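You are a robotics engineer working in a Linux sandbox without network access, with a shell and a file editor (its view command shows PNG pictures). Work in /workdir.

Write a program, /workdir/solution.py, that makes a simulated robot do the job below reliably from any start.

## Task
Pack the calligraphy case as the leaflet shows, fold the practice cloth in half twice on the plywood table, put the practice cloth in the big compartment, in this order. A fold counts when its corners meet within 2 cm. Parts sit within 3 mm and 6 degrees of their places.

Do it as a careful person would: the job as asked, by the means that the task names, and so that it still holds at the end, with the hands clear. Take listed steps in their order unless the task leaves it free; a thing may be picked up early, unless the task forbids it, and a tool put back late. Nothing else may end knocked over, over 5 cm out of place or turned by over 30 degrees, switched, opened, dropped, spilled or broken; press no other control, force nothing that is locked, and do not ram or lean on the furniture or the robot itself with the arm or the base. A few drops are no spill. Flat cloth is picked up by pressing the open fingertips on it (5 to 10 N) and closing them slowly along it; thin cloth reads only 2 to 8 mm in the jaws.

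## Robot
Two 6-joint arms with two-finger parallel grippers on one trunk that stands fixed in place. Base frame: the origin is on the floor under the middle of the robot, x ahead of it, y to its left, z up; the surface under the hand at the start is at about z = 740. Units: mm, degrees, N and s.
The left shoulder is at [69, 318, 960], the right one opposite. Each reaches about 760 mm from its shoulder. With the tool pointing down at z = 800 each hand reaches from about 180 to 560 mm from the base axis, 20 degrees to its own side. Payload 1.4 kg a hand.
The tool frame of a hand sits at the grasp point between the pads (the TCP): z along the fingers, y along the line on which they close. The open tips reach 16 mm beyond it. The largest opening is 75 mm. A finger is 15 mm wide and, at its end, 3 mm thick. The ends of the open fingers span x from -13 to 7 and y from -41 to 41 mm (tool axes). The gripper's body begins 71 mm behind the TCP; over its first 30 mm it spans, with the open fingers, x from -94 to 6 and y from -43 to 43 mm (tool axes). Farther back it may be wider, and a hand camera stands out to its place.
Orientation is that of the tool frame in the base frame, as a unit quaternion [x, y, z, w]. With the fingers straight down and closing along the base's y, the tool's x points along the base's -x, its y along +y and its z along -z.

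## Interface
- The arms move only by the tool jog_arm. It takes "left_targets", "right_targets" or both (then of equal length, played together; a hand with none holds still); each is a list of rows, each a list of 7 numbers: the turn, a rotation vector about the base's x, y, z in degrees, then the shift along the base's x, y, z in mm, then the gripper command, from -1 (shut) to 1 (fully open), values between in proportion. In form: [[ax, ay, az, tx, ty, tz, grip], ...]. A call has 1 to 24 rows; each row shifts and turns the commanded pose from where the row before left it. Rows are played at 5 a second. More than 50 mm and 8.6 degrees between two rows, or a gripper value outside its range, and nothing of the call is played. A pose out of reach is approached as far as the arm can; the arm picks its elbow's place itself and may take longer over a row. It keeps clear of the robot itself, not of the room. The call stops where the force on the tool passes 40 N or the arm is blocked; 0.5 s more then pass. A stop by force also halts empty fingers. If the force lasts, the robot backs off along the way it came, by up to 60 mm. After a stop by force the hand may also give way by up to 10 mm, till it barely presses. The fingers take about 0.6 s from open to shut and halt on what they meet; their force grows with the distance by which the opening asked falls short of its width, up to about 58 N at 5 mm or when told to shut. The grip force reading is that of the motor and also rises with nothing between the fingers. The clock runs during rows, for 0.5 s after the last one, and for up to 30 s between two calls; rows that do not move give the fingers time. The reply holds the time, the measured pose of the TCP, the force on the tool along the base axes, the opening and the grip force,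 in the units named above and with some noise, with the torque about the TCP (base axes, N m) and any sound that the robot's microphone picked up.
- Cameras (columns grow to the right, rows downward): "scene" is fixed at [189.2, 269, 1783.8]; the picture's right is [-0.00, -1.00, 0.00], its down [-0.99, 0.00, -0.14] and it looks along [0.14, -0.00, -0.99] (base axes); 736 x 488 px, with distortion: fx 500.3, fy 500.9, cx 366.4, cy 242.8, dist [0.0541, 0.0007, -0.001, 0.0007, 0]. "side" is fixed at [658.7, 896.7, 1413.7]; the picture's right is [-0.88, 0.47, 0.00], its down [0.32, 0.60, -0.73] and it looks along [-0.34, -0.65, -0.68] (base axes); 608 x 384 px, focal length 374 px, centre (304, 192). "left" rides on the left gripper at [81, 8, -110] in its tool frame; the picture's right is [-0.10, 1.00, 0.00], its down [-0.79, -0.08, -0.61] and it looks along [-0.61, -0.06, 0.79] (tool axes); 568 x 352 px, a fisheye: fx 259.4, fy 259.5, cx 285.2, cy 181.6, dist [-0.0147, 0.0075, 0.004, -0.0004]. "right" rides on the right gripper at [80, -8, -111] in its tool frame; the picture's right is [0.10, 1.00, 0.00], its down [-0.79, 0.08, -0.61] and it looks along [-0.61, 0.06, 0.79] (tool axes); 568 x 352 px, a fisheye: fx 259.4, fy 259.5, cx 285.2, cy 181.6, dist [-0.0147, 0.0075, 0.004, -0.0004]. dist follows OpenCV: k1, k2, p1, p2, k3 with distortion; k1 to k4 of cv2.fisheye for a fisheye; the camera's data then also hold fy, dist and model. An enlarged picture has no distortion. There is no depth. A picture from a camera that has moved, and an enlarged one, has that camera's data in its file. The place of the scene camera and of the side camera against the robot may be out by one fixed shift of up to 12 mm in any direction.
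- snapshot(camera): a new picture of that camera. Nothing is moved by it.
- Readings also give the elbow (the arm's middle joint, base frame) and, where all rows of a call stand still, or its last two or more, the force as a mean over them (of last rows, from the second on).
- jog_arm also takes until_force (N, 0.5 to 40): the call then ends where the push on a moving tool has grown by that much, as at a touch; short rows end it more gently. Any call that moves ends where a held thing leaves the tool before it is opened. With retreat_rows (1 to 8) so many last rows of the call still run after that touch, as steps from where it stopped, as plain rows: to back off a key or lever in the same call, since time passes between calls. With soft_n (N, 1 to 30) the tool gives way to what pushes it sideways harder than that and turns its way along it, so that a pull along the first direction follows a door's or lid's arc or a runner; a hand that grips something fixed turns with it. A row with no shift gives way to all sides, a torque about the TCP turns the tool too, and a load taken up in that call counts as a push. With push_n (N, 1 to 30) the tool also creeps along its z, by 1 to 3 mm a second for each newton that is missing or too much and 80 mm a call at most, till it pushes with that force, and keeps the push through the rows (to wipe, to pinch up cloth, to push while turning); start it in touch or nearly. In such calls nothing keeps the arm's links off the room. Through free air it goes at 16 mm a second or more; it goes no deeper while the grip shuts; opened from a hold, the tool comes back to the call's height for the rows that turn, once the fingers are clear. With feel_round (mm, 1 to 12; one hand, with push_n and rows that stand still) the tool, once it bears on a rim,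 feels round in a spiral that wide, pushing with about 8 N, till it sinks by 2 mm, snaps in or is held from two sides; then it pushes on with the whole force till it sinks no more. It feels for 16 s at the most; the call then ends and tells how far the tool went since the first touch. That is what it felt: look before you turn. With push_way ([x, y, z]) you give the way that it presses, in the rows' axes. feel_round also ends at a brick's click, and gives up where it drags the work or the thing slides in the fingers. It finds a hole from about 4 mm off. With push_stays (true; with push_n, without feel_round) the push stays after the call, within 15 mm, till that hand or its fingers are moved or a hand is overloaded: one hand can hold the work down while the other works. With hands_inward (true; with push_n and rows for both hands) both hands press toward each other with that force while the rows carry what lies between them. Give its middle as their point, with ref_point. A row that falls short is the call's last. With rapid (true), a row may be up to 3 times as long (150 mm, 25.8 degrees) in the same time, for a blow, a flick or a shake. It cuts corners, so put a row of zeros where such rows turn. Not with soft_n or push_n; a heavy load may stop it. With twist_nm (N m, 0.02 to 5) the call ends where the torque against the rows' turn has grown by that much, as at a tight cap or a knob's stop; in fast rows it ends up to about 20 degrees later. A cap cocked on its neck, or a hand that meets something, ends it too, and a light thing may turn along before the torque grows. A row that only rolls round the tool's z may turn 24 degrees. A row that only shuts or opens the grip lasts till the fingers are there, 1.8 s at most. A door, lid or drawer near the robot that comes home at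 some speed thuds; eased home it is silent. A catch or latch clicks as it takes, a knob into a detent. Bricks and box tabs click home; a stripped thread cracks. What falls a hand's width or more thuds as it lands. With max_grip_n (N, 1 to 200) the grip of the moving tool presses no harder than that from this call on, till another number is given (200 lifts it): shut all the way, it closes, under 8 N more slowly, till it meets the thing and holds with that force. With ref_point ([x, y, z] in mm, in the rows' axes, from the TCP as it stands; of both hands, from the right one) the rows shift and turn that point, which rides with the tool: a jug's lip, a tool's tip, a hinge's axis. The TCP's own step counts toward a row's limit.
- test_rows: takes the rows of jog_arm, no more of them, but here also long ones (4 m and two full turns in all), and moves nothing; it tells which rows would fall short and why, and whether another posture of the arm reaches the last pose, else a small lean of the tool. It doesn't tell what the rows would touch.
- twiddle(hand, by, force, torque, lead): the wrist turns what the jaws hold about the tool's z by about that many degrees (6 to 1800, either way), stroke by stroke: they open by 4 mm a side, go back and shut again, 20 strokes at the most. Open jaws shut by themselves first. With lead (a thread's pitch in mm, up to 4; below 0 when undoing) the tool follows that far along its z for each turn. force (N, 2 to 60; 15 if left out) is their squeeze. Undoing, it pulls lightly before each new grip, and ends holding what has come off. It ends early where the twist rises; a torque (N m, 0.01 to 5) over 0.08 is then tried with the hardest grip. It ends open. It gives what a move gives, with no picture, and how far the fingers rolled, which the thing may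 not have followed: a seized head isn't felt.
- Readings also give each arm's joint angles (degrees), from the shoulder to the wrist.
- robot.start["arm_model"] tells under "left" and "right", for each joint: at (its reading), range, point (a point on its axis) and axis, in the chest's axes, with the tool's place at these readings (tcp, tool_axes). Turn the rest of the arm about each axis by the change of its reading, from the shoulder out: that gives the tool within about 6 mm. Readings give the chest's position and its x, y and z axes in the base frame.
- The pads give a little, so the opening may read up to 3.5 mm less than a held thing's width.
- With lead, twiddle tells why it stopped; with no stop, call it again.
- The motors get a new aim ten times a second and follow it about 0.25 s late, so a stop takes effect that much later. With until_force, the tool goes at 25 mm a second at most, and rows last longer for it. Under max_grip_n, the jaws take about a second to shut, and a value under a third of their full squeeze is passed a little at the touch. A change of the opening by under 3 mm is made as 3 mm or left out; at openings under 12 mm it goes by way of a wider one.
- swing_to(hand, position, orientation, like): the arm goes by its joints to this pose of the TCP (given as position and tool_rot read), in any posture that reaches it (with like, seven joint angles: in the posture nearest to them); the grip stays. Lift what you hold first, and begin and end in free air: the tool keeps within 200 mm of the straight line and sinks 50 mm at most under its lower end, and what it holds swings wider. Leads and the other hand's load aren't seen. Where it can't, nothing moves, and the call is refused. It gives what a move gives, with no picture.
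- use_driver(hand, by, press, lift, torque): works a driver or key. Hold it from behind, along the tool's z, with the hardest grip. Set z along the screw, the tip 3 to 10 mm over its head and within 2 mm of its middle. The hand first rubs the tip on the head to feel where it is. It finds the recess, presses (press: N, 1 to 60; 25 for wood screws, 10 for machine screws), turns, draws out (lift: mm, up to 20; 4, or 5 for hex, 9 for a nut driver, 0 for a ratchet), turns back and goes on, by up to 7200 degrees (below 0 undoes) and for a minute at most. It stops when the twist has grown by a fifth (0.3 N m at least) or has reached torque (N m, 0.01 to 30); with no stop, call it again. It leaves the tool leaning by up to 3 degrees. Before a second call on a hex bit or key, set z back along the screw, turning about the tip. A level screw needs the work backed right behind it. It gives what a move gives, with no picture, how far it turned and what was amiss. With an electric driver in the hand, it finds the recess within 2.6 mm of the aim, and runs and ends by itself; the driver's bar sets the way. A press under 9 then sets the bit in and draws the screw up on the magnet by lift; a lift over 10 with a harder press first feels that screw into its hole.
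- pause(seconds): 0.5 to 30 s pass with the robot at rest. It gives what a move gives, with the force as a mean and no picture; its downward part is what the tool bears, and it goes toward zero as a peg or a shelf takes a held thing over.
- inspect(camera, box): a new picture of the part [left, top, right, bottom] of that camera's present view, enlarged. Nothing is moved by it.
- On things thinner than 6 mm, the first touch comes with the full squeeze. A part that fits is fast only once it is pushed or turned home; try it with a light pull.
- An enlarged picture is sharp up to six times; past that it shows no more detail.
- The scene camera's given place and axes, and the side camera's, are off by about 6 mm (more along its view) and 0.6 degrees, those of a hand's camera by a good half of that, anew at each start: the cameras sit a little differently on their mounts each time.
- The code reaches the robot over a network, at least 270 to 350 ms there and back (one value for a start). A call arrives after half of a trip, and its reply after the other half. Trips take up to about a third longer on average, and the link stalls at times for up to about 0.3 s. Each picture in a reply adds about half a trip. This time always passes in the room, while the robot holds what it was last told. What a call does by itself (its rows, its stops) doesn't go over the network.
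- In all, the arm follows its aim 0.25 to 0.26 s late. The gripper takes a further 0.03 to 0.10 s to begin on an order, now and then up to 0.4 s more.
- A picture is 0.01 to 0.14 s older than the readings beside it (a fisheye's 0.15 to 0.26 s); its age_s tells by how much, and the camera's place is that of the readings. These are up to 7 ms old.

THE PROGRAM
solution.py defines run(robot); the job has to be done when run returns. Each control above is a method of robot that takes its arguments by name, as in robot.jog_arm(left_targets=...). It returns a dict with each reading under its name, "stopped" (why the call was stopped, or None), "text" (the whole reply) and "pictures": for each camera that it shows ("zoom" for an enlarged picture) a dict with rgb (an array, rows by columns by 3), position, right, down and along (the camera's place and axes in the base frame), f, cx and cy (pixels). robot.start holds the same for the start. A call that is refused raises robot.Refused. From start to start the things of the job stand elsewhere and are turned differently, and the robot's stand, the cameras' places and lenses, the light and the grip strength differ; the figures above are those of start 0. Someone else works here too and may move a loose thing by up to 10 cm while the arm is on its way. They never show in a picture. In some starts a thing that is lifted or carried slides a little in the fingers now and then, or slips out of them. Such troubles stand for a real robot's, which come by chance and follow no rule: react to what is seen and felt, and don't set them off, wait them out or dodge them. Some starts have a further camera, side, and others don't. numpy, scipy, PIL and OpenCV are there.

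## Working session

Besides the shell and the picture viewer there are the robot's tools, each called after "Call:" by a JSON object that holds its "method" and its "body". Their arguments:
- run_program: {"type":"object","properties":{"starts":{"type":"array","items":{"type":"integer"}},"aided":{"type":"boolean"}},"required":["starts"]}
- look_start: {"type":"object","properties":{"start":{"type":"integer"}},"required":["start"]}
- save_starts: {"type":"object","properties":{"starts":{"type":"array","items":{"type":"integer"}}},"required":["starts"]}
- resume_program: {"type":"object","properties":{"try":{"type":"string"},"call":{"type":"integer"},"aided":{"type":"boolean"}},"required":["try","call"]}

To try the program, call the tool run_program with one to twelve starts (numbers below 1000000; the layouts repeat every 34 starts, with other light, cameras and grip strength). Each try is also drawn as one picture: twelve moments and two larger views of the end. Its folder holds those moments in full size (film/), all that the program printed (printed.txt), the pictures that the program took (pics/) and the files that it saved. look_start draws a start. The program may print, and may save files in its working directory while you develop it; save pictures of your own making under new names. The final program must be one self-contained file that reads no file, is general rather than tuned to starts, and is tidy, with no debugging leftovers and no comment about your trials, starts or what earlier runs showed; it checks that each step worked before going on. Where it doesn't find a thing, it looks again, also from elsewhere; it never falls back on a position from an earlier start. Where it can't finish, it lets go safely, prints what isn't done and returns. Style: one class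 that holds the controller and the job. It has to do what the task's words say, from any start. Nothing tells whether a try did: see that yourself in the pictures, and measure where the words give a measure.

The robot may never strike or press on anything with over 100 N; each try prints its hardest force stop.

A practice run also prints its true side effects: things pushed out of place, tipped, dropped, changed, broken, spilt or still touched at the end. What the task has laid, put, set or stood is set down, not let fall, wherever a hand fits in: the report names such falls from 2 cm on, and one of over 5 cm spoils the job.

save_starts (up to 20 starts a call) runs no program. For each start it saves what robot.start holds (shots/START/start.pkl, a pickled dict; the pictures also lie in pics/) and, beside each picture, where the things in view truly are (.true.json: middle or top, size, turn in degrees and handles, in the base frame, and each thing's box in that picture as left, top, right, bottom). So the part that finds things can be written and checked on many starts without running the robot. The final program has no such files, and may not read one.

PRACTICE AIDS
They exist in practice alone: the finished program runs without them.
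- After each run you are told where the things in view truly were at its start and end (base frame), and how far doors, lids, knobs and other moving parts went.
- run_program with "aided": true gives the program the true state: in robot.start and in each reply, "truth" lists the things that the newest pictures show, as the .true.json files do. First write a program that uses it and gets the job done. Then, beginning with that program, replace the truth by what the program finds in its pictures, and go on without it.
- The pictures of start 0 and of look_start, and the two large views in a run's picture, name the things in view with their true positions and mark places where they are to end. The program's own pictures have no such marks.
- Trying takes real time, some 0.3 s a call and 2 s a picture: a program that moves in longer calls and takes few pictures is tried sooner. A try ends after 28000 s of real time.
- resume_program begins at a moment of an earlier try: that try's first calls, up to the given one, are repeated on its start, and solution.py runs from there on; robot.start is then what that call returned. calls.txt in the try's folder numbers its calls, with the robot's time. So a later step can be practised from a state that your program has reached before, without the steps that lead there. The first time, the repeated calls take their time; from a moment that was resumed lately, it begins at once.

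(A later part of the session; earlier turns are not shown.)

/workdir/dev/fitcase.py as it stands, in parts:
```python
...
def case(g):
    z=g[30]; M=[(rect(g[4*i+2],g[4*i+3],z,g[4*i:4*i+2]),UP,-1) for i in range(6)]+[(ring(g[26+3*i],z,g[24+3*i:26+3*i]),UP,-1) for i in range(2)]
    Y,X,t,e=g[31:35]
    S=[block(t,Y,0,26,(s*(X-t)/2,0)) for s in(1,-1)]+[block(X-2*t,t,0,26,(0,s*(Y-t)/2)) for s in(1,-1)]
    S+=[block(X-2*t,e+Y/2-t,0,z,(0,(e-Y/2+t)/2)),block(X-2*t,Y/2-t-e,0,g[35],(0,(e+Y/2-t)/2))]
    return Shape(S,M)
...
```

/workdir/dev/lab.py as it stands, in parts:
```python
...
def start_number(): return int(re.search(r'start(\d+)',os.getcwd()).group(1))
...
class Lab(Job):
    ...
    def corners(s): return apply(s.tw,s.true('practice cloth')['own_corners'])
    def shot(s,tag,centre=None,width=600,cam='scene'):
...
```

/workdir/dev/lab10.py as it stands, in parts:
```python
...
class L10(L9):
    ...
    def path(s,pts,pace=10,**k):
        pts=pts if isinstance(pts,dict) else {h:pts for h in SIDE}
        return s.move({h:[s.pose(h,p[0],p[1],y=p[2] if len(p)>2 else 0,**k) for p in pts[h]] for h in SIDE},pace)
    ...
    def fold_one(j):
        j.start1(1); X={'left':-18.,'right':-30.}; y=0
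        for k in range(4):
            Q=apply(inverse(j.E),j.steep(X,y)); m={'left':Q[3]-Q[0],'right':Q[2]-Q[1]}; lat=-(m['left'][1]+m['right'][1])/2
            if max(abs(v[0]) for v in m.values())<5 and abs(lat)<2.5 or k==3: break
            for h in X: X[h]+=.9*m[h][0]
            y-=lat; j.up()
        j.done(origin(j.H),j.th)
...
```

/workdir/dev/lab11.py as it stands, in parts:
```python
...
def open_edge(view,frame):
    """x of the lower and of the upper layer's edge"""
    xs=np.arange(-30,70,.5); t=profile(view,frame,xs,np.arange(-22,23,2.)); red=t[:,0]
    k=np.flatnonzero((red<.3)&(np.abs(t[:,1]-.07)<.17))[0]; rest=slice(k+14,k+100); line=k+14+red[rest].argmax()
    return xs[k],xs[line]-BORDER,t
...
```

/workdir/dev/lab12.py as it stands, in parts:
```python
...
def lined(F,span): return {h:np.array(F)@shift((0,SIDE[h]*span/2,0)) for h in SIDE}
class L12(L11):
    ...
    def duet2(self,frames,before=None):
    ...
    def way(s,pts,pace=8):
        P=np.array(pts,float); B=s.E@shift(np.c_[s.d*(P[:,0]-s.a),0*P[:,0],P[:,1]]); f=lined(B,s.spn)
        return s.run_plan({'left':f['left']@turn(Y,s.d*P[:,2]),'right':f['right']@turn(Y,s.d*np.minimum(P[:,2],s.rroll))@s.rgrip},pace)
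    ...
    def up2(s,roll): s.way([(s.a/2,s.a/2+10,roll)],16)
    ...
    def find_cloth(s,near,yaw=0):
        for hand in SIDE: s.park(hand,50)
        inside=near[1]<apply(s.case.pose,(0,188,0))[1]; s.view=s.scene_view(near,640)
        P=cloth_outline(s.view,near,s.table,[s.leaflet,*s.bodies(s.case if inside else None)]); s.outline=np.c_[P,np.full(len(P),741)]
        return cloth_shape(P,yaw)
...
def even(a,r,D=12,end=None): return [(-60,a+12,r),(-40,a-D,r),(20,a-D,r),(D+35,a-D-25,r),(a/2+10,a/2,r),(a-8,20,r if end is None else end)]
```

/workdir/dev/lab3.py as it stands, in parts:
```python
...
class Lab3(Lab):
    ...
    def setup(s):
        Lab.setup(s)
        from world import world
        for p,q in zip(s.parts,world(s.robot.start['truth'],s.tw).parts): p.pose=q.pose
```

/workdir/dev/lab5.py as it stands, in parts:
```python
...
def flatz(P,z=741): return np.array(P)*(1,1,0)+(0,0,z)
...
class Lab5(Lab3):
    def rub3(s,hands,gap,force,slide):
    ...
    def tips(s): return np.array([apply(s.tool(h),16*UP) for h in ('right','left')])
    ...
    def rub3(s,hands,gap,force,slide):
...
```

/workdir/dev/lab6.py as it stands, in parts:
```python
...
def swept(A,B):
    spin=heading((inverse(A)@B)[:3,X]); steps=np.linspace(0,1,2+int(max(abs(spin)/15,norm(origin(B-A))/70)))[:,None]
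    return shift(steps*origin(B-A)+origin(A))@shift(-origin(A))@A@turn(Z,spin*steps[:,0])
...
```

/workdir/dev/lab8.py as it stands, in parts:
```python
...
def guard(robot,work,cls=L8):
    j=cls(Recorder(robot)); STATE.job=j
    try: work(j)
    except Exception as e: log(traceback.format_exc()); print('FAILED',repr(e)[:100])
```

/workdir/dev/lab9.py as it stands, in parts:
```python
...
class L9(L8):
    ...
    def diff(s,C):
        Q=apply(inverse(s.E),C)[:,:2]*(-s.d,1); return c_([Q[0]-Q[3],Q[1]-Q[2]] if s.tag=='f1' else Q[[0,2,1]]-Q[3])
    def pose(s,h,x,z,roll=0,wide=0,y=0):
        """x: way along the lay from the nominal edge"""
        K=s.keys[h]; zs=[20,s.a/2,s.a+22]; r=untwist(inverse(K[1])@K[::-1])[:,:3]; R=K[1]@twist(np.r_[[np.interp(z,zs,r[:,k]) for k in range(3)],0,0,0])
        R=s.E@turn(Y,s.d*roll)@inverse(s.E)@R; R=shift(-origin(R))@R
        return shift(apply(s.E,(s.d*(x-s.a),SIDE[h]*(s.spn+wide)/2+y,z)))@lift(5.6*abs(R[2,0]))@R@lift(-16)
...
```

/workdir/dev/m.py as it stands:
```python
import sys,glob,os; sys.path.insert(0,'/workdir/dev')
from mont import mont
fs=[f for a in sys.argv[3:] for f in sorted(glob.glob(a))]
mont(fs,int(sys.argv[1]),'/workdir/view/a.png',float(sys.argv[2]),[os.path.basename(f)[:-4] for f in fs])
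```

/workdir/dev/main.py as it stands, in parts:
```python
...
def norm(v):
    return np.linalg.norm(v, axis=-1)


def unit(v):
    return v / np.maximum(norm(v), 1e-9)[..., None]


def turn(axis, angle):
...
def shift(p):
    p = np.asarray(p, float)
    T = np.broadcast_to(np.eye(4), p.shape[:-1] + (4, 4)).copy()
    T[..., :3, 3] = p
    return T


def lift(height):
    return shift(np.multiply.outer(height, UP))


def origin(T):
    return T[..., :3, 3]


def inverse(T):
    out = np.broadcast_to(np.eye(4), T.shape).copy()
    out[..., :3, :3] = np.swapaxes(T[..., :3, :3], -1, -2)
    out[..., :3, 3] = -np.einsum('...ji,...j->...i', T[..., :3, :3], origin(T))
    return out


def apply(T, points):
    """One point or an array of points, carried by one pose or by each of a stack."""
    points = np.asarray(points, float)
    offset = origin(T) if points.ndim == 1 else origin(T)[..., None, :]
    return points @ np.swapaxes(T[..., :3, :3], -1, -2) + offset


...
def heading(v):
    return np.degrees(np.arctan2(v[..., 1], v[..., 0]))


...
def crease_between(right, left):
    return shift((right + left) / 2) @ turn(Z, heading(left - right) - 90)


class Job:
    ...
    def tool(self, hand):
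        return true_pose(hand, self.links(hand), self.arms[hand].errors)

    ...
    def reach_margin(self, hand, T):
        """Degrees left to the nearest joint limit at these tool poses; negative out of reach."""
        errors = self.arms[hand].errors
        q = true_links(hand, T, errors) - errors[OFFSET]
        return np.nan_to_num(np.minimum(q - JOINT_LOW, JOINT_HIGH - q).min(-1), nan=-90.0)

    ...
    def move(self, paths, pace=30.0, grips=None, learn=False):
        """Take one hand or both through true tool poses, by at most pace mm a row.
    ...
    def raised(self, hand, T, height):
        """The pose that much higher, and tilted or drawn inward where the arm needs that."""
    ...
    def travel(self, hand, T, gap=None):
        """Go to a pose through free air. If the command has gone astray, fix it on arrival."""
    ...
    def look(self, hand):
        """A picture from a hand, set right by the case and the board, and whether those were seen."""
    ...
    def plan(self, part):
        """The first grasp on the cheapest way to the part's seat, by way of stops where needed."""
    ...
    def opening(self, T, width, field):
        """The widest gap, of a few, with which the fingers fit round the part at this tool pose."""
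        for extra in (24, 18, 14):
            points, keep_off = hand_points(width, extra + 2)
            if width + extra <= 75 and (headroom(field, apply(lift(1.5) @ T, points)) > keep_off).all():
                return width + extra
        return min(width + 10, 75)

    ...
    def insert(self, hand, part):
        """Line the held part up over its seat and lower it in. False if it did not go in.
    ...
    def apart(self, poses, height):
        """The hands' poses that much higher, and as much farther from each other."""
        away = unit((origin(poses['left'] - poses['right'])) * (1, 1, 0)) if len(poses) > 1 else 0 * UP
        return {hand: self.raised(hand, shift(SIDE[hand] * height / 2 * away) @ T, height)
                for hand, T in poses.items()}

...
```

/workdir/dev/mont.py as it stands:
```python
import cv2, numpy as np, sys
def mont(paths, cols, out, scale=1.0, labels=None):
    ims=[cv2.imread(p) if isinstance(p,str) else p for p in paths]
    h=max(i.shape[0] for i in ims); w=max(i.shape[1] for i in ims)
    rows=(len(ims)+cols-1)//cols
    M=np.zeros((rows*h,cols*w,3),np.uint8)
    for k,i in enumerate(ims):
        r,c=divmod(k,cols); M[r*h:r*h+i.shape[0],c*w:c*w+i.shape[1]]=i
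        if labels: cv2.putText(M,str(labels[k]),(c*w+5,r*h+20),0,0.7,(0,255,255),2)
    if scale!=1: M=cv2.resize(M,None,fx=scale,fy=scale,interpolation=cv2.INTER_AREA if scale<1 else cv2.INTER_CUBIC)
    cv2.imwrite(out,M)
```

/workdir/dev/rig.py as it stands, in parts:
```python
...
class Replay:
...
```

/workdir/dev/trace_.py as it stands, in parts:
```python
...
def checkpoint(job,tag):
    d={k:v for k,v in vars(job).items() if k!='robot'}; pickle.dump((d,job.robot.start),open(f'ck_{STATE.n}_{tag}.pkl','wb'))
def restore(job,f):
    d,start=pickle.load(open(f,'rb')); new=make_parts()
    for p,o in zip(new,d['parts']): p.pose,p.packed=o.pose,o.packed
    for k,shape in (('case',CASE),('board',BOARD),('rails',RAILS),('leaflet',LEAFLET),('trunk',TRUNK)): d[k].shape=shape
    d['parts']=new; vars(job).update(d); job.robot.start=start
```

```bash
cd /workdir; cat > dev/lab13.py <<'EOF'
from lab12 import *
def low(a,r,z,top=0): return [(-30,a+8+top,r),(0,a-20+top,r),(a/2,a/2,r),(a-22,24,r),(a-5,z+3,r),(a+20,z,r)]
class L13(L12):
    def start3(j,inner,out=2,gap=50,x=400):
        cx,cy=origin(j.case.pose)[:2]; c=j.find_cloth(origin(j.H),j.th); K=c.corners; u=unit(K[1].mean(0)-K[0].mean(0))
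        O=shift(K[0].mean(0))@turn(Z,heading(u)); low,top,_=open_edge(j.view,O); P=j.outline; Q=apply(inverse(O),P); spine=Q[np.abs(Q[:,1])<15,0].max()
        left,right=apply(O,(top-out,0,0)),apply(O,(spine-inner,0,0)); span=norm(left-right); F=crease_between(right,left); a=137-gap/2+6
        j.E=j.E2=E=shift((x,cy+188+125,741)); j.d,j.a,j.tag,j.spn=-1,a,'f2',span; j.rgrip=np.eye(4); j.rroll=90
        f=lined([F,lift(25)@F,lift(a/2)@F,*swept(lift(a+36)@F,E@shift((a+30,0,a+22)))],span)
        j.plan=plan=j.duet2(f)
        if not np.isfinite(plan.cost): raise RuntimeError('no plan')
        P={h:np.array(p) for h,p in plan.paths.items()}; poses={h:P[h][0] for h in P}
        for h,T in j.apart(poses,80).items(): j.travel(h,T,gap); j.look(h)
        j.move({h:[j.raised(h,T,40),lift(25)@T,lift(8)@T] for h,T in poses.items()},10,learn=True); j.move(poses,4)
        for h in P: j.shot('f2open_'+h,cam=h)
        j.rub3(poses,0,10,0); t=j.tips()
        j.move({h:[lift(2)@j.tool(h),P[h][1]] for h in P},8)
        for h in P: j.shot('f2up_'+h,cam=h)
        log('## f2 inner',inner,'out',out,'edges',low,round(top),spine.round(),'gaps L,R',[j.arms[h].gap for h in SIDE],'x R,L',apply(inverse(F),t)[:,0].round(1),'span',round(span),c_(plan.spins),c_(plan.angles[0]))
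        j.move({h:P[h][2:] for h in P},18); j.robot.pause(seconds=1); G=j.c('hang'); log('## hang',c_(j.tips()[1,2]-G[:,2]),j.diff(G))
        for h in P: j.shot('f2hang_'+h,cam=h)
    def lay2(s,name,pts):
        s.way([(pts[0][0],max(s.a+22,pts[0][1]),pts[0][2])],16); p=s.way(pts); C=s.c('b')
        log('##',name,s.diff(C),'roll',c_(pts[-1][2]-p.angles[-1][[1,3]]),'z',c_(s.tips()[::-1,2]-s.E[2,3]))
        for h in SIDE: s.shot(s.tag+'down_'+h,cam=h)
        return C
    def free2(s,near):
        s.move({h:lift(5)@s.tool(h) for h in SIDE},6); opening(s,20); back={h:lift(6)@s.tool(h)@lift(-28) for h in SIDE}; clear=s.apart(back,70)
        s.move({h:[back[h],clear[h]] for h in SIDE},12); C=s.c('free'); log('##',s.tag,'FREE',s.diff(C),'spread',round(norm(C[:,None]-C).max())); s.see(s.tag,near,0); checkpoint(s,s.tag)
    def carry2(s,tag,E,roll=32,gap=58,low=2,out=5,span=124):
        c=s.find_cloth(apply(s.E2,(55,0,0)),0); S=c.frame@shift((-c.size[0]/2,0,0)); a=c.size[0]-18
        F=S@shift((-out,0,low))@turn(Y,-roll)@shift((gap/2,0,0)); F0=shift(flatz(origin(F)))@shift(-origin(S))@S; R=turn(Y,-roll)
        s.plan=plan=s.duet2(lined([F,lift(25)@F,lift(a/2+10)@F0@R,*(swept(lift(a+50)@F0,E@shift((a+30,0,a+45)))@R)],span))
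        if not np.isfinite(plan.cost): raise RuntimeError('no plan '+tag)
        P={k:np.array(p) for k,p in plan.paths.items()}; poses={k:P[k][0] for k in P}; s.E,s.a,s.tag,s.spn=E,a,tag,span
        for k,T in s.apart(poses,90).items(): s.travel(k,T,gap); s.look(k)
        s.move({k:[lift(15)@T@lift(-40),T@lift(-25),T@lift(-8)] for k,T in poses.items()},10,learn=True); s.move(poses,4)
        for k in P: s.shot(tag+'open_'+k,cam=k)
        opening(s,0,8); s.move({k:[lift(2)@s.tool(k),P[k][1]] for k in P},8); G=[s.arms[k].gap for k in SIDE]
        s.move({h:P[h][2:] for h in P},18); s.robot.pause(seconds=1); C=s.c('hang'); log('##',tag,'gaps',G,'size',c.size.round(),'hang',c_(s.tips()[1,2]-C[:,2]),s.diff(C))
EOF
cat > solution.py <<'EOF'
import sys; sys.path.insert(0,'/workdir/dev')
from lab13 import *
def work(j):
    j.setup(); inner,out=[(9,2),(9,0),(11,2),(11,0),(7,2),(9,4),(13,2),(9,2)][start_number()//34%8]
    j.fold_one(); j.start3(inner,out); a=j.a
    for name,pts in [('low8',low(a,48,8)),('low2',low(a,40,2)),('even70',even(a,70,25,48))]:
        j.lay2(name,pts); j.up2(50)
    j.lay2('low5',low(a,46,5)); j.free2(apply(j.E2,(55,0,0)))
    C=j.corners()
    if norm(C[:,None]-C).max()>50: return
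    j.carry2('c',j.case.pose@shift((-20,95,5))); a=j.a
    j.lay2('even',even(a,50,18,40)[2:]); j.up2(40)
    j.lay2('low',low(a,44,6,22)); j.free2(apply(j.E,(55,0,0)))
def run(robot): guard(robot,work,L13)
EOF
cat > dev/t71.py <<'EOF'
from lab13 import *
import glob
d='/workdir/runs/034_start173'
for tag in('f1','f2'):
    ck=glob.glob(d+f'/ck_*_{tag}.pkl')[0]; n=int(ck.split('_')[-2])
    R=Replay(d); j=L13.__new__(L13); j.robot=R; restore(j,ck)
    R.k=[k for k,c in enumerate(R.c) if c[0]=='inspect' and k>=n-(3 if tag=='f2' else 0)][0]-(1 if tag=='f1' else 0)
    for m in('park','travel','look','shot','rub3','set_gap','send'): setattr(j,m,lambda *a,**k:1)
    def mv(paths,*a,**k): assert all(j.reach_margin(h,np.reshape(p,(-1,4,4))).min()>-2.5 for h,p in paths.items())
    j.move=mv; j.c=lambda t:np.zeros((4,3)); R.pause=lambda **k:0
    if tag=='f1': j.start3(9); a=j.a; L=[low(a,48,8),low(a,40,2),even(a,70,25,48),low(a,46,5)]
    else: j.rroll=90; j.E2=j.E2@shift((0,0,0)); j.carry2('c',j.case.pose@shift((-20,95,5))); a=j.a; L=[even(a,50,18,40)[2:],low(a,44,6,22)]
    print(j.plan.cost,c_(j.plan.spins),c_(j.plan.angles))
    for pts in L: j.lay2('x',pts); print(round(j.plan.cost),c_(j.plan.angles)); j.up2(50)
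EOF
cd dev; python t71.py 2>&1 | tail -30 | cut -c1-250
```

```text
[  1     0] ## f2 inner 9 out 2 edges -10.0 6 163.0 gaps L,R [30.0, 30.6] x R,L [-190.1  -98.2] span 150 [-90,90] [25,0,25,0]
[  1     0] ## hang [982,982,982,982] [[0,0],[0,0],[0,0]]
32.293495062108505 [-90,90] [[25,0,25,0],[25,0,25,0],[25,0,25,0],[25,0,25,0],[25,0,25,0],[20,0,30,-5],[15,-5,35,-10]]
[  1     0] ## x [[0,0],[0,0],[0,0]] roll [38,43] z [241,241]
22 [[20,0,30,-5],[20,0,30,-5],[20,0,30,-5],[20,0,30,-5],[25,5,25,0],[25,10,25,5]]
[  1     0] ## x [[0,0],[0,0],[0,0]] roll [35,40] z [241,241]
20 [[25,5,25,0],[25,5,25,0],[25,5,25,0],[25,5,25,0],[25,5,25,0],[25,5,25,0]]
[  1     0] ## x [[0,0],[0,0],[0,0]] roll [43,48] z [241,241]
22 [[25,5,25,0],[25,5,25,0],[25,5,25,0],[25,10,25,0],[20,10,30,0],[20,5,30,0]]
[  1     0] ## x [[0,0],[0,0],[0,0]] roll [36,41] z [241,241]
22 [[20,5,30,0],[20,5,30,0],[20,5,30,0],[20,5,30,0],[20,0,30,5],[20,10,30,5]]
[  1     0] ## c gaps [23.7, 23.7] size [144. 183.] hang [982,982,982,982] [[0,0],[0,0],[0,0]]
53.125 [-90,90] [[30,0,35,0],[30,0,35,0],[30,0,35,0],[30,0,35,0],[30,0,35,0],[30,0,35,0],[30,0,35,0],[30,0,35,0]]
[  1     0] ## x [[0,0],[0,0],[0,0]] roll [35,35] z [237,234]
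22 [[30,0,35,0],[30,0,35,0],[30,0,35,0],[30,5,35,5]]
[  1     0] ## x [[0,0],[0,0],[0,0]] roll [14,29] z [237,234]
46 [[30,0,35,0],[30,0,35,0],[30,0,35,0],[30,5,35,5],[30,25,30,10],[30,30,30,15]]
```

Call:
{"method": "run_program", "body": {"starts": [3,37,71,105,139,173,207,241], "aided": true}}

```text
start 3: the program ran to its end; ended at 396 s after 181 calls; force stops 0; side effects: none; picture: runs/035_start3/film.png
truly, at the start (base frame, mm): beige writing brush middle [413.0, 528.0, 764.0], turned -90.0 degrees; brass paperweight middle [498.0, 610.0, 749.0], turned -85.0 degrees; brown writing brush middle [413.0, 488.0, 764.0], turned -90.0 degrees; brass paperweight middle [529.0, 567.0, 758.0], turned -81.0 degrees; ink stone middle [238.0, 375.0, 758.0], turned -5.0 degrees; black ink bottle middle [486.0, 443.0, 782.0], turned -90.0 degrees; stone seal middle [558.0, 520.0, 777.0], turned 13.0 degrees; seal paste pot middle [512.0, 383.0, 760.0], turned 121.0 degrees; ink stone cover middle [408.0, 405.0, 757.0], turned -90.0 degrees; paste pot cover middle [548.0, 467.0, 763.0], turned -90.0 degrees; practice cloth middle [414.0, 170.0, 741.0], its own corners [[240.0, 314.0, 741.0], [237.0, 40.0, 741.0], [580.0, 32.0, 741.0], [583.0, 305.0, 741.0]], 100% lying open; plywood table top [598.0, 155.0, 740.0], turned 90.0 degrees; big compartment top [398.0, -95.0, 744.0], turned -90.0 degrees; calligraphy case middle [398.0, -190.0, 753.0], turned -90.0 degrees; calligraphy parts board middle [413.0, 475.0, 750.0], turned -90.0 degrees
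truly, at the end (base frame, mm): beige writing brush middle [413.0, 528.0, 764.0], turned -90.0 degrees; brass paperweight middle [498.0, 610.0, 749.0], turned -85.0 degrees; brown writing brush middle [413.0, 488.0, 764.0], turned -90.0 degrees; brass paperweight middle [529.0, 567.0, 758.0], turned -81.0 degrees; ink stone middle [238.0, 375.0, 758.0], turned -5.0 degrees; black ink bottle middle [486.0, 443.0, 782.0], turned -90.0 degrees; stone seal middle [558.0, 520.0, 777.0], turned 13.0 degrees; seal paste pot middle [512.0, 383.0, 760.0], turned 121.0 degrees; ink stone cover middle [408.0, 405.0, 757.0], turned -90.0 degrees; paste pot cover middle [548.0, 467.0, 763.0], turned -90.0 degrees; practice cloth middle [427.0, -97.0, 750.0], its own corners [[486.0, -24.0, 752.0], [483.0, -19.0, 745.0], [487.0, -8.0, 747.0], [490.0, -15.0, 748.0]], 27% lying open; plywood table top [598.0, 155.0, 740.0], turned 90.0 degrees; big compartment top [398.0, -95.0, 744.0], turned -90.0 degrees; letter rail middle [371.0, -602.0, 759.0], turned -90.0 degrees; blue letter tile middle [438.0, -539.0, 780.0], turned -90.0 degrees; orange letter tile middle [438.0, -581.0, 780.0], turned -90.0 degrees

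start 37: the program ran to its end; ended at 387 s after 182 calls; force stops 1, the hardest at 40 N; side effects: none; picture: runs/035_start37/film.png
truly, at the start (base frame, mm): beige writing brush middle [413.0, 528.0, 764.0], turned -90.0 degrees; brass paperweight middle [498.0, 610.0, 749.0], turned -85.0 degrees; brown writing brush middle [413.0, 488.0, 764.0], turned -90.0 degrees; brass paperweight middle [529.0, 567.0, 758.0], turned -81.0 degrees; ink stone middle [238.0, 375.0, 758.0], turned -5.0 degrees; black ink bottle middle [486.0, 443.0, 782.0], turned -90.0 degrees; stone seal middle [558.0, 520.0, 777.0], turned 13.0 degrees; seal paste pot middle [512.0, 383.0, 760.0], turned 121.0 degrees; ink stone cover middle [408.0, 405.0, 757.0], turned -90.0 degrees; paste pot cover middle [548.0, 467.0, 763.0], turned -90.0 degrees; practice cloth middle [414.0, 170.0, 741.0], its own corners [[240.0, 314.0, 741.0], [237.0, 40.0, 741.0], [580.0, 32.0, 741.0], [583.0, 305.0, 741.0]], 100% lying open; plywood table top [598.0, 155.0, 740.0], turned 90.0 degrees; big compartment top [398.0, -95.0, 744.0], turned -90.0 degrees; calligraphy parts board middle [413.0, 475.0, 750.0], turned -90.0 degrees; calligraphy case middle [398.0, -190.0, 753.0], turned -90.0 degrees
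truly, at the end (base frame, mm): beige writing brush middle [413.0, 528.0, 764.0], turned -90.0 degrees; brass paperweight middle [498.0, 610.0, 749.0], turned -85.0 degrees; brown writing brush middle [413.0, 488.0, 764.0], turned -90.0 degrees; brass paperweight middle [529.0, 567.0, 758.0], turned -81.0 degrees; ink stone middle [238.0, 375.0, 758.0], turned -5.0 degrees; black ink bottle middle [486.0, 443.0, 782.0], turned -90.0 degrees; stone seal middle [558.0, 520.0, 777.0], turned 13.0 degrees; seal paste pot middle [512.0, 383.0, 760.0], turned 121.0 degrees; ink stone cover middle [408.0, 405.0, 757.0], turned -90.0 degrees; paste pot cover middle [548.0, 467.0, 763.0], turned -90.0 degrees; practice cloth middle [418.0, -95.0, 751.0], its own corners [[474.0, -23.0, 750.0], [465.0, -15.0, 745.0], [483.0, -8.0, 759.0], [486.0, -25.0, 748.0]], 28% lying open; plywood table top [598.0, 155.0, 740.0], turned 90.0 degrees; big compartment top [398.0, -95.0, 744.0], turned -90.0 degrees; letter rail middle [371.0, -602.0, 759.0], turned -90.0 degrees; blue letter tile middle [438.0, -539.0, 780.0], turned -90.0 degrees; orange letter tile middle [438.0, -581.0, 780.0], turned -90.0 degrees

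start 71: the program ran to its end; ended at 406 s after 178 calls; force stops 1, the hardest at 40 N; side effects: none; picture: runs/035_start71/film.png
truly, at the start (base frame, mm): beige writing brush middle [413.0, 528.0, 764.0], turned -90.0 degrees; brass paperweight middle [498.0, 610.0, 749.0], turned -85.0 degrees; brown writing brush middle [413.0, 488.0, 764.0], turned -90.0 degrees; brass paperweight middle [529.0, 567.0, 758.0], turned -81.0 degrees; ink stone middle [238.0, 375.0, 758.0], turned -5.0 degrees; black ink bottle middle [486.0, 443.0, 782.0], turned -90.0 degrees; stone seal middle [558.0, 520.0, 777.0], turned 13.0 degrees; seal paste pot middle [512.0, 383.0, 760.0], turned 121.0 degrees; ink stone cover middle [408.0, 405.0, 757.0], turned -90.0 degrees; paste pot cover middle [548.0, 467.0, 763.0], turned -90.0 degrees; practice cloth middle [414.0, 169.0, 741.0], its own corners [[240.0, 314.0, 741.0], [237.0, 40.0, 741.0], [580.0, 32.0, 741.0], [583.0, 305.0, 741.0]], 100% lying open; plywood table top [598.0, 155.0, 740.0], turned 90.0 degrees; big compartment top [398.0, -95.0, 744.0], turned -90.0 degrees; calligraphy parts board middle [413.0, 475.0, 750.0], turned -90.0 degrees; calligraphy case middle [398.0, -190.0, 753.0], turned -90.0 degrees
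truly, at the end (base frame, mm): beige writing brush middle [413.0, 528.0, 764.0], turned -90.0 degrees; brass paperweight middle [498.0, 610.0, 749.0], turned -85.0 degrees; brown writing brush middle [413.0, 488.0, 764.0], turned -90.0 degrees; brass paperweight middle [529.0, 567.0, 758.0], turned -81.0 degrees; ink stone middle [238.0, 375.0, 758.0], turned -5.0 degrees; black ink bottle middle [486.0, 443.0, 782.0], turned -90.0 degrees; stone seal middle [558.0, 520.0, 777.0], turned 13.0 degrees; seal paste pot middle [512.0, 383.0, 760.0], turned 121.0 degrees; ink stone cover middle [408.0, 405.0, 757.0], turned -90.0 degrees; paste pot cover middle [548.0, 467.0, 763.0], turned -90.0 degrees; practice cloth middle [422.0, -97.0, 752.0], its own corners [[490.0, -44.0, 751.0], [488.0, -17.0, 745.0], [493.0, -8.0, 747.0], [496.0, -51.0, 749.0]], 28% lying open; plywood table top [598.0, 155.0, 740.0], turned 90.0 degrees; big compartment top [398.0, -95.0, 744.0], turned -90.0 degrees; letter rail middle [371.0, -602.0, 759.0], turned -90.0 degrees; blue letter tile middle [438.0, -539.0, 780.0], turned -90.0 degrees; orange letter tile middle [438.0, -581.0, 780.0], turned -90.0 degrees

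start 105: the program ran to its end; ended at 371 s after 169 calls; force stops 0; side effects: none; picture: runs/035_start105/film.png
truly, at the start (base frame, mm): beige writing brush middle [413.0, 528.0, 764.0], turned -90.0 degrees; brass paperweight middle [498.0, 610.0, 749.0], turned -85.0 degrees; brown writing brush middle [413.0, 488.0, 764.0], turned -90.0 degrees; brass paperweight middle [529.0, 567.0, 758.0], turned -81.0 degrees; ink stone middle [238.0, 375.0, 758.0], turned -5.0 degrees; black ink bottle middle [486.0, 443.0, 782.0], turned -90.0 degrees; stone seal middle [558.0, 520.0, 777.0], turned 13.0 degrees; seal paste pot middle [512.0, 383.0, 760.0], turned 121.0 degrees; ink stone cover middle [408.0, 405.0, 757.0], turned -90.0 degrees; paste pot cover middle [548.0, 467.0, 763.0], turned -90.0 degrees; practice cloth middle [414.0, 169.0, 741.0], its own corners [[240.0, 314.0, 741.0], [237.0, 40.0, 741.0], [580.0, 32.0, 741.0], [583.0, 305.0, 741.0]], 100% lying open; plywood table top [598.0, 155.0, 740.0], turned 90.0 degrees; big compartment top [398.0, -95.0, 744.0], turned -90.0 degrees; calligraphy parts board middle [413.0, 475.0, 750.0], turned -90.0 degrees; calligraphy case middle [398.0, -190.0, 753.0], turned -90.0 degrees
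truly, at the end (base frame, mm): beige writing brush middle [413.0, 528.0, 764.0], turned -90.0 degrees; brass paperweight middle [498.0, 610.0, 749.0], turned -85.0 degrees; brown writing brush middle [413.0, 488.0, 764.0], turned -90.0 degrees; brass paperweight middle [529.0, 567.0, 758.0], turned -81.0 degrees; ink stone middle [238.0, 375.0, 758.0], turned -5.0 degrees; black ink bottle middle [486.0, 443.0, 782.0], turned -90.0 degrees; stone seal middle [558.0, 520.0, 777.0], turned 13.0 degrees; seal paste pot middle [512.0, 383.0, 760.0], turned 121.0 degrees; ink stone cover middle [408.0, 405.0, 757.0], turned -90.0 degrees; paste pot cover middle [548.0, 467.0, 763.0], turned -90.0 degrees; practice cloth middle [422.0, -97.0, 750.0], its own corners [[487.0, -22.0, 751.0], [477.0, -13.0, 745.0], [497.0, -17.0, 745.0], [498.0, -31.0, 747.0]], 29% lying open; plywood table top [598.0, 155.0, 740.0], turned 90.0 degrees; big compartment top [398.0, -95.0, 744.0], turned -90.0 degrees; letter rail middle [371.0, -602.0, 759.0], turned -90.0 degrees; blue letter tile middle [438.0, -539.0, 780.0], turned -90.0 degrees; orange letter tile middle [438.0, -581.0, 780.0], turned -90.0 degrees

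start 139: the program ran to its end; ended at 415 s after 189 calls; force stops 0; side effects: none; picture: runs/035_start139/film.png
truly, at the start (base frame, mm): beige writing brush middle [413.0, 528.0, 764.0], turned -90.0 degrees; brass paperweight middle [498.0, 610.0, 749.0], turned -85.0 degrees; brown writing brush middle [413.0, 488.0, 764.0], turned -90.0 degrees; brass paperweight middle [529.0, 567.0, 758.0], turned -81.0 degrees; ink stone middle [238.0, 375.0, 758.0], turned -5.0 degrees; black ink bottle middle [486.0, 443.0, 782.0], turned -90.0 degrees; stone seal middle [558.0, 520.0, 777.0], turned 13.0 degrees; seal paste pot middle [512.0, 383.0, 760.0], turned 121.0 degrees; ink stone cover middle [408.0, 405.0, 757.0], turned -90.0 degrees; paste pot cover middle [548.0, 467.0, 763.0], turned -90.0 degrees; practice cloth middle [414.0, 169.0, 741.0], its own corners [[240.0, 314.0, 741.0], [237.0, 40.0, 741.0], [580.0, 32.0, 741.0], [583.0, 305.0, 741.0]], 100% lying open; plywood table top [598.0, 155.0, 740.0], turned 90.0 degrees; big compartment top [398.0, -95.0, 744.0], turned -90.0 degrees; calligraphy parts board middle [413.0, 475.0, 750.0], turned -90.0 degrees; calligraphy case middle [398.0, -190.0, 753.0], turned -90.0 degrees
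truly, at the end (base frame, mm): beige writing brush middle [413.0, 528.0, 764.0], turned -90.0 degrees; brass paperweight middle [498.0, 610.0, 749.0], turned -85.0 degrees; brown writing brush middle [413.0, 488.0, 764.0], turned -90.0 degrees; brass paperweight middle [529.0, 567.0, 758.0], turned -81.0 degrees; ink stone middle [238.0, 375.0, 758.0], turned -5.0 degrees; black ink bottle middle [486.0, 443.0, 782.0], turned -90.0 degrees; stone seal middle [558.0, 520.0, 777.0], turned 13.0 degrees; seal paste pot middle [512.0, 383.0, 760.0], turned 121.0 degrees; ink stone cover middle [408.0, 405.0, 757.0], turned -90.0 degrees; paste pot cover middle [548.0, 467.0, 763.0], turned -90.0 degrees; practice cloth middle [422.0, -95.0, 748.0], its own corners [[481.0, -8.0, 765.0], [475.0, -12.0, 745.0], [485.0, -16.0, 746.0], [486.0, -12.0, 748.0]], 27% lying open; plywood table top [598.0, 155.0, 740.0], turned 90.0 degrees; big compartment top [398.0, -95.0, 744.0], turned -90.0 degrees; letter rail middle [371.0, -602.0, 759.0], turned -90.0 degrees; blue letter tile middle [438.0, -539.0, 780.0], turned -90.0 degrees; orange letter tile middle [438.0, -581.0, 780.0], turned -90.0 degrees

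start 173: the program ran to its end; ended at 393 s after 177 calls; force stops 0; side effects: none; picture: runs/035_start173/film.png
truly, at the start (base frame, mm): beige writing brush middle [413.0, 528.0, 764.0], turned -90.0 degrees; brass paperweight middle [498.0, 610.0, 749.0], turned -85.0 degrees; brown writing brush middle [413.0, 488.0, 764.0], turned -90.0 degrees; brass paperweight middle [529.0, 567.0, 758.0], turned -81.0 degrees; ink stone middle [238.0, 375.0, 758.0], turned -5.0 degrees; black ink bottle middle [486.0, 443.0, 782.0], turned -90.0 degrees; stone seal middle [558.0, 520.0, 777.0], turned 13.0 degrees; seal paste pot middle [512.0, 383.0, 760.0], turned 121.0 degrees; ink stone cover middle [408.0, 405.0, 757.0], turned -90.0 degrees; paste pot cover middle [548.0, 467.0, 763.0], turned -90.0 degrees; practice cloth middle [414.0, 169.0, 741.0], its own corners [[240.0, 314.0, 741.0], [237.0, 40.0, 741.0], [580.0, 32.0, 741.0], [583.0, 305.0, 741.0]], 100% lying open; plywood table top [598.0, 155.0, 740.0], turned 90.0 degrees; big compartment top [398.0, -95.0, 744.0], turned -90.0 degrees; calligraphy case middle [398.0, -190.0, 753.0], turned -90.0 degrees; calligraphy parts board middle [413.0, 475.0, 750.0], turned -90.0 degrees
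truly, at the end (base frame, mm): beige writing brush middle [413.0, 528.0, 764.0], turned -90.0 degrees; brass paperweight middle [498.0, 610.0, 749.0], turned -85.0 degrees; brown writing brush middle [413.0, 488.0, 764.0], turned -90.0 degrees; brass paperweight middle [529.0, 567.0, 758.0], turned -81.0 degrees; ink stone middle [238.0, 375.0, 758.0], turned -5.0 degrees; black ink bottle middle [486.0, 443.0, 782.0], turned -90.0 degrees; stone seal middle [558.0, 520.0, 777.0], turned 13.0 degrees; seal paste pot middle [512.0, 383.0, 760.0], turned 121.0 degrees; ink stone cover middle [408.0, 405.0, 757.0], turned -90.0 degrees; paste pot cover middle [548.0, 467.0, 763.0], turned -90.0 degrees; practice cloth middle [417.0, -94.0, 748.0], its own corners [[479.0, -8.0, 764.0], [478.0, -14.0, 745.0], [484.0, -18.0, 746.0], [484.0, -17.0, 748.0]], 27% lying open; plywood table top [598.0, 155.0, 740.0], turned 90.0 degrees; big compartment top [398.0, -95.0, 744.0], turned -90.0 degrees; letter rail middle [371.0, -602.0, 759.0], turned -90.0 degrees; blue letter tile middle [438.0, -539.0, 780.0], turned -90.0 degrees; orange letter tile middle [438.0, -581.0, 780.0], turned -90.0 degrees

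start 207: the program ran to its end; ended at 312 s after 147 calls; force stops 0; side effects: none; picture: runs/035_start207/film.png
truly, at the start (base frame, mm): beige writing brush middle [413.0, 528.0, 764.0], turned -90.0 degrees; brass paperweight middle [498.0, 610.0, 749.0], turned -85.0 degrees; brown writing brush middle [413.0, 488.0, 764.0], turned -90.0 degrees; brass paperweight middle [529.0, 567.0, 758.0], turned -81.0 degrees; ink stone middle [238.0, 375.0, 758.0], turned -5.0 degrees; black ink bottle middle [486.0, 443.0, 782.0], turned -90.0 degrees; stone seal middle [558.0, 520.0, 777.0], turned 13.0 degrees; seal paste pot middle [512.0, 383.0, 760.0], turned 121.0 degrees; ink stone cover middle [408.0, 405.0, 757.0], turned -90.0 degrees; paste pot cover middle [548.0, 467.0, 763.0], turned -90.0 degrees; practice cloth middle [414.0, 169.0, 741.0], its own corners [[240.0, 314.0, 741.0], [237.0, 40.0, 741.0], [580.0, 32.0, 741.0], [583.0, 305.0, 741.0]], 100% lying open; plywood table top [598.0, 155.0, 740.0], turned 90.0 degrees; big compartment top [398.0, -95.0, 744.0], turned -90.0 degrees; calligraphy parts board middle [413.0, 475.0, 750.0], turned -90.0 degrees; calligraphy case middle [398.0, -190.0, 753.0], turned -90.0 degrees
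truly, at the end (base frame, mm): beige writing brush middle [413.0, 528.0, 764.0], turned -90.0 degrees; brass paperweight middle [498.0, 610.0, 749.0], turned -85.0 degrees; brown writing brush middle [413.0, 488.0, 764.0], turned -90.0 degrees; brass paperweight middle [529.0, 567.0, 758.0], turned -81.0 degrees; ink stone middle [238.0, 375.0, 758.0], turned -5.0 degrees; black ink bottle middle [486.0, 443.0, 782.0], turned -90.0 degrees; stone seal middle [558.0, 520.0, 777.0], turned 13.0 degrees; seal paste pot middle [512.0, 383.0, 760.0], turned 121.0 degrees; ink stone cover middle [408.0, 405.0, 757.0], turned -90.0 degrees; paste pot cover middle [548.0, 467.0, 763.0], turned -90.0 degrees; practice cloth middle [449.0, 51.0, 755.0], its own corners [[506.0, 142.0, 741.0], [457.0, 73.0, 741.0], [472.0, 67.0, 742.0], [553.0, 92.0, 741.0]], 28% lying open; plywood table top [598.0, 155.0, 740.0], turned 90.0 degrees; big compartment top [398.0, -95.0, 744.0], turned -90.0 degrees; letter rail middle [371.0, -602.0, 759.0], turned -90.0 degrees; blue letter tile middle [438.0, -539.0, 780.0], turned -90.0 degrees; orange letter tile middle [438.0, -581.0, 780.0], turned -90.0 degrees

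start 241: the program ran to its end; ended at 327 s after 148 calls; force stops 1, the hardest at 40 N; side effects: none; picture: runs/035_start241/film.png
truly, at the start (base frame, mm): beige writing brush middle [413.0, 528.0, 764.0], turned -90.0 degrees; brass paperweight middle [498.0, 610.0, 749.0], turned -85.0 degrees; brown writing brush middle [413.0, 488.0, 764.0], turned -90.0 degrees; brass paperweight middle [529.0, 567.0, 758.0], turned -81.0 degrees; ink stone middle [238.0, 375.0, 758.0], turned -5.0 degrees; black ink bottle middle [486.0, 443.0, 782.0], turned -90.0 degrees; stone seal middle [558.0, 520.0, 777.0], turned 13.0 degrees; seal paste pot middle [512.0, 383.0, 760.0], turned 121.0 degrees; ink stone cover middle [408.0, 405.0, 757.0], turned -90.0 degrees; paste pot cover middle [548.0, 467.0, 763.0], turned -90.0 degrees; practice cloth middle [414.0, 169.0, 741.0], its own corners [[240.0, 314.0, 741.0], [237.0, 40.0, 741.0], [580.0, 32.0, 741.0], [583.0, 305.0, 741.0]], 100% lying open; plywood table top [598.0, 155.0, 740.0], turned 90.0 degrees; big compartment top [398.0, -95.0, 744.0], turned -90.0 degrees; calligraphy parts board middle [413.0, 475.0, 750.0], turned -90.0 degrees; calligraphy case middle [398.0, -190.0, 753.0], turned -90.0 degrees
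truly, at the end (base frame, mm): beige writing brush middle [413.0, 528.0, 764.0], turned -90.0 degrees; brass paperweight middle [498.0, 610.0, 749.0], turned -85.0 degrees; brown writing brush middle [413.0, 488.0, 764.0], turned -90.0 degrees; brass paperweight middle [529.0, 567.0, 758.0], turned -81.0 degrees; ink stone middle [238.0, 375.0, 758.0], turned -5.0 degrees; black ink bottle middle [486.0, 443.0, 782.0], turned -90.0 degrees; stone seal middle [558.0, 520.0, 777.0], turned 13.0 degrees; seal paste pot middle [512.0, 383.0, 760.0], turned 121.0 degrees; ink stone cover middle [408.0, 405.0, 757.0], turned -90.0 degrees; paste pot cover middle [548.0, 467.0, 763.0], turned -90.0 degrees; practice cloth middle [453.0, 65.0, 754.0], its own corners [[548.0, 68.0, 756.0], [428.0, 70.0, 741.0], [447.0, 40.0, 741.0], [539.0, 16.0, 741.0]], 23% lying open; plywood table top [598.0, 155.0, 740.0], turned 90.0 degrees; big compartment top [398.0, -95.0, 744.0], turned -90.0 degrees; letter rail middle [371.0, -602.0, 759.0], turned -90.0 degrees; blue letter tile middle [438.0, -539.0, 780.0], turned -90.0 degrees; orange letter tile middle [438.0, -581.0, 780.0], turned -90.0 degrees
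```

```bash
cd /workdir; cat > dev/lg.sh <<'EOF'
#!/bin/bash
for d in $(ls -d /workdir/runs/$1_start* | sort -t t -k3 -n); do echo "== ${d##*start}"; grep '##' $d/log.txt | sed 's/^[^#]*## //' | grep -v "${2:-^steep \[\|^f1 pinch\|^f1 hang}" | sed 's/np.int64//g' | cut -c1-150; done
EOF
chmod +x dev/lg.sh; dev/lg.sh 035; f=""; for s in 3 37 71 105 139 173; do for t in f2 c; do f="$f $(ls runs/035_start$s/x*_$t.png)"; done; done; for s in 207 241; do for t in f1 f2open_left f2up_left; do f="$f $(ls runs/035_start$s/x*_$t.png)"; done; done; python dev/m.py 6 0.5 $f
```

```text
== 3
f1 free [[0,2],[-8,1]]
f2 inner 9 out 2 edges -10.5 8 163.0 gaps L,R [3.2, 1.8] x R,L [-4.5  0.7] span 148 [-90,90] [25,0,30,0]
hang [121,123,123,125] [[8,0],[-13,-4],[-15,-10]]
low8 [[-3,0],[-3,-5],[-12,-8]] roll [38,43] z [14,12]
low2 [[-3,-3],[-4,0],[-14,-1]] roll [40,40] z [11,10]
even70 [[-6,-3],[-11,-1],[-17,-4]] roll [43,53] z [26,21]
low5 [[-3,-4],[-5,1],[-16,-2]] roll [41,41] z [12,11]
f2 FREE [[-4,-4],[-4,0],[-15,-2]] spread 15
c gaps [6.6, 1.8] size [146. 172.] hang [121,128,130,129] [[2,-4],[-2,7],[-9,-5]]
even [[-4,-8],[-3,7],[-4,-5]] roll [40,35] z [23,24]
low [[-4,-10],[-3,7],[-7,-5]] roll [24,19] z [15,18]
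c FREE [[-4,-9],[-3,7],[-7,-4]] spread 17
== 37
f1 free [[-2,6],[-5,5]]
f2 inner 9 out 0 edges -10.5 7 162.0 gaps L,R [3.3, 1.6] x R,L [-0.3 -2. ] span 146 [90,90] [-25,0,30,0]
hang [124,121,123,125] [[5,-4],[-18,0],[-21,-7]]
low8 [[-1,-10],[-36,4],[-37,-5]] roll [23,43] z [11,12]
low2 [[-1,-15],[-36,9],[-37,-2]] roll [20,40] z [8,7]
even70 [[-5,-9],[-2,13],[-28,12]] roll [33,53] z [24,23]
low5 [[-2,-14],[-3,10],[-28,1]] roll [21,41] z [11,9]
f2 FREE [[-3,-13],[-3,9],[-27,1]] spread 28
c gaps [2.9, 2.5] size [145. 166.] hang [113,118,126,120] [[0,-5],[-45,18],[-42,5]]
even [[-6,-4],[-1,22],[-23,13]] roll [35,35] z [27,24]
low [[-6,-3],[-3,19],[-21,11]] roll [14,29] z [14,19]
c FREE [[-12,2],[-3,17],[-21,10]] spread 24
== 71
f1 free [[-1,3],[-5,3]]
f2 inner 11 out 2 edges -10.0 5 162.0 gaps L,R [2.9, 2.6] x R,L [-0.8 -1.5] span 148 [-90,90] [25,0,30,0]
hang [120,119,125,124] [[4,-2],[-15,0],[-16,-2]]
low8 [[-3,2],[-6,2],[-11,1]] roll [38,43] z [14,11]
low2 [[-5,0],[-2,10],[-14,11]] roll [40,40] z [11,6]
even70 [[-8,5],[-5,5],[-12,4]] roll [43,53] z [25,22]
low5 [[-5,1],[-4,9],[-16,9]] roll [41,41] z [11,9]
f2 FREE [[-5,1],[-1,7],[-13,6]] spread 15
c gaps [2.0, 2.6] size [147. 173.] hang [118,133,134,125] [[-3,6],[-41,39],[-42,30]]
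even [[-7,6],[-3,37],[-17,35]] roll [35,35] z [27,23]
low [[-6,8],[-4,42],[-7,33]] roll [14,29] z [19,17]
c FREE [[-6,7],[-3,43],[-8,34]] spread 43
== 105
f1 free [[4,5],[0,5]]
f2 inner 11 out 0 edges -8.5 4 164.0 gaps L,R [5.2, 1.8] x R,L [-3.6  1.2] span 149 [-90,90] [25,0,30,0]
hang [123,120,126,126] [[1,1],[-9,-4],[-9,0]]
low8 [[-4,2],[-4,-3],[-15,-1]] roll [38,43] z [12,13]
low2 [[-4,6],[-3,-1],[-16,2]] roll [30,40] z [11,9]
even70 [[-8,6],[-5,-3],[-13,-1]] roll [38,48] z [23,22]
low5 [[-5,6],[-2,-2],[-19,5]] roll [36,41] z [10,12]
f2 FREE [[-6,6],[-3,-2],[-19,5]] spread 20
c gaps [2.4, 2.4] size [145. 171.] hang [126,124,139,137] [[-1,7],[-27,16],[-42,19]]
even [[-8,7],[0,11],[-50,22]] roll [40,35] z [25,28]
low [[-9,9],[-1,14],[-21,19]] roll [24,19] z [20,16]
c FREE [[-11,9],[-1,14],[-21,18]] spread 28
== 139
f1 free [[7,3],[-2,3]]
f2 inner 7 out 2 edges -7.5 4 164.0 gaps L,R [6.1, 2.7] x R,L [-1.9 -2.1] span 155 [-90,90] [25,0,25,0]
hang [121,120,125,124] [[3,2],[-6,-7],[-9,-10]]
low8 [[-4,9],[-4,-4],[-13,-4]] roll [38,43] z [13,10]
low2 [[-3,9],[-2,-5],[-17,-1]] roll [40,40] z [6,5]
even70 [[-5,11],[-6,-2],[-16,1]] roll [43,48] z [25,21]
low5 [[-5,9],[-2,-5],[-16,-1]] roll [41,41] z [10,10]
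f2 FREE [[-4,10],[-2,-5],[-15,-1]] spread 16
c gaps [4.2, 2.7] size [138. 179.] hang [113,118,126,124] [[6,14],[-1,-3],[-4,0]]
even [[8,0],[-10,-1],[-35,0]] roll [35,35] z [25,27]
low [[-6,4],[-1,-4],[-11,0]] roll [14,29] z [21,17]
c FREE [[-5,4],[-1,-4],[-11,0]] spread 21
== 173
f1 free [[1,7],[-4,7]]
f2 inner 9 out 4 edges -9.5 6 163.0 gaps L,R [3.3, 2.7] x R,L [-2.3  0.8] span 152 [-90,90] [25,0,25,0]
hang [120,122,122,124] [[2,0],[-9,-5],[-15,-14]]
low8 [[-2,6],[-3,-6],[-10,-12]] roll [38,43] z [13,12]
low2 [[-2,8],[-3,-8],[-13,-8]] roll [35,40] z [12,9]
even70 [[-7,14],[-10,0],[-16,0]] roll [43,48] z [23,21]
low5 [[-3,12],[-7,-3],[-14,-1]] roll [36,41] z [14,13]
f2 FREE [[-4,13],[-7,-3],[-14,-1]] spread 18
c gaps [6.9, 5.1] size [138. 183.] hang [118,127,131,127] [[11,15],[0,-3],[-6,-1]]
even [[18,4],[-7,2],[-12,2]] roll [35,35] z [26,28]
low [[-6,9],[0,-1],[-6,3]] roll [14,29] z [11,19]
c FREE [[-5,9],[0,-1],[-6,3]] spread 21
== 207
f1 free [[1,5],[5,5]]
f2 inner 13 out 2 edges -4.5 -5 151.0 gaps L,R [0.0, 2.2] x R,L [-1.3 -0.2] span 145 [-90,90] [25,0,30,0]
hang [140,142,142,142] [[-27,-36],[-140,-46],[-68,-21]]
low8 [[-8,54],[-137,18],[-90,59]] roll [38,43] z [11,10]
low2 [[-42,69],[-127,0],[-143,43]] roll [40,40] z [3,10]
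even70 [[-45,79],[-97,-2],[-121,44]] roll [43,48] z [22,18]
low5 [[-41,55],[-82,-20],[-97,-11]] roll [41,41] z [7,11]
f2 FREE [[-46,51],[-81,-24],[-96,-18]] spread 98
== 241
f1 free [[1,26],[-2,26]]
f2 inner 9 out 2 edges -11.0 -17 147.0 gaps L,R [0.0, 2.6] x R,L [-11.7  -1.1] span 157 [-90,90] [25,0,25,0]
hang [142,142,143,143] [[4,0],[-103,-29],[-81,-13]]
low8 [[-1,7],[-130,24],[-112,42]] roll [38,43] z [12,9]
low2 [[-1,28],[-120,36],[-107,56]] roll [40,40] z [3,8]
even70 [[9,56],[-90,23],[-98,45]] roll [43,48] z [22,19]
low5 [[11,50],[-89,24],[-108,55]] roll [41,41] z [7,10]
f2 FREE [[9,52],[-92,23],[-111,53]] spread 123
```

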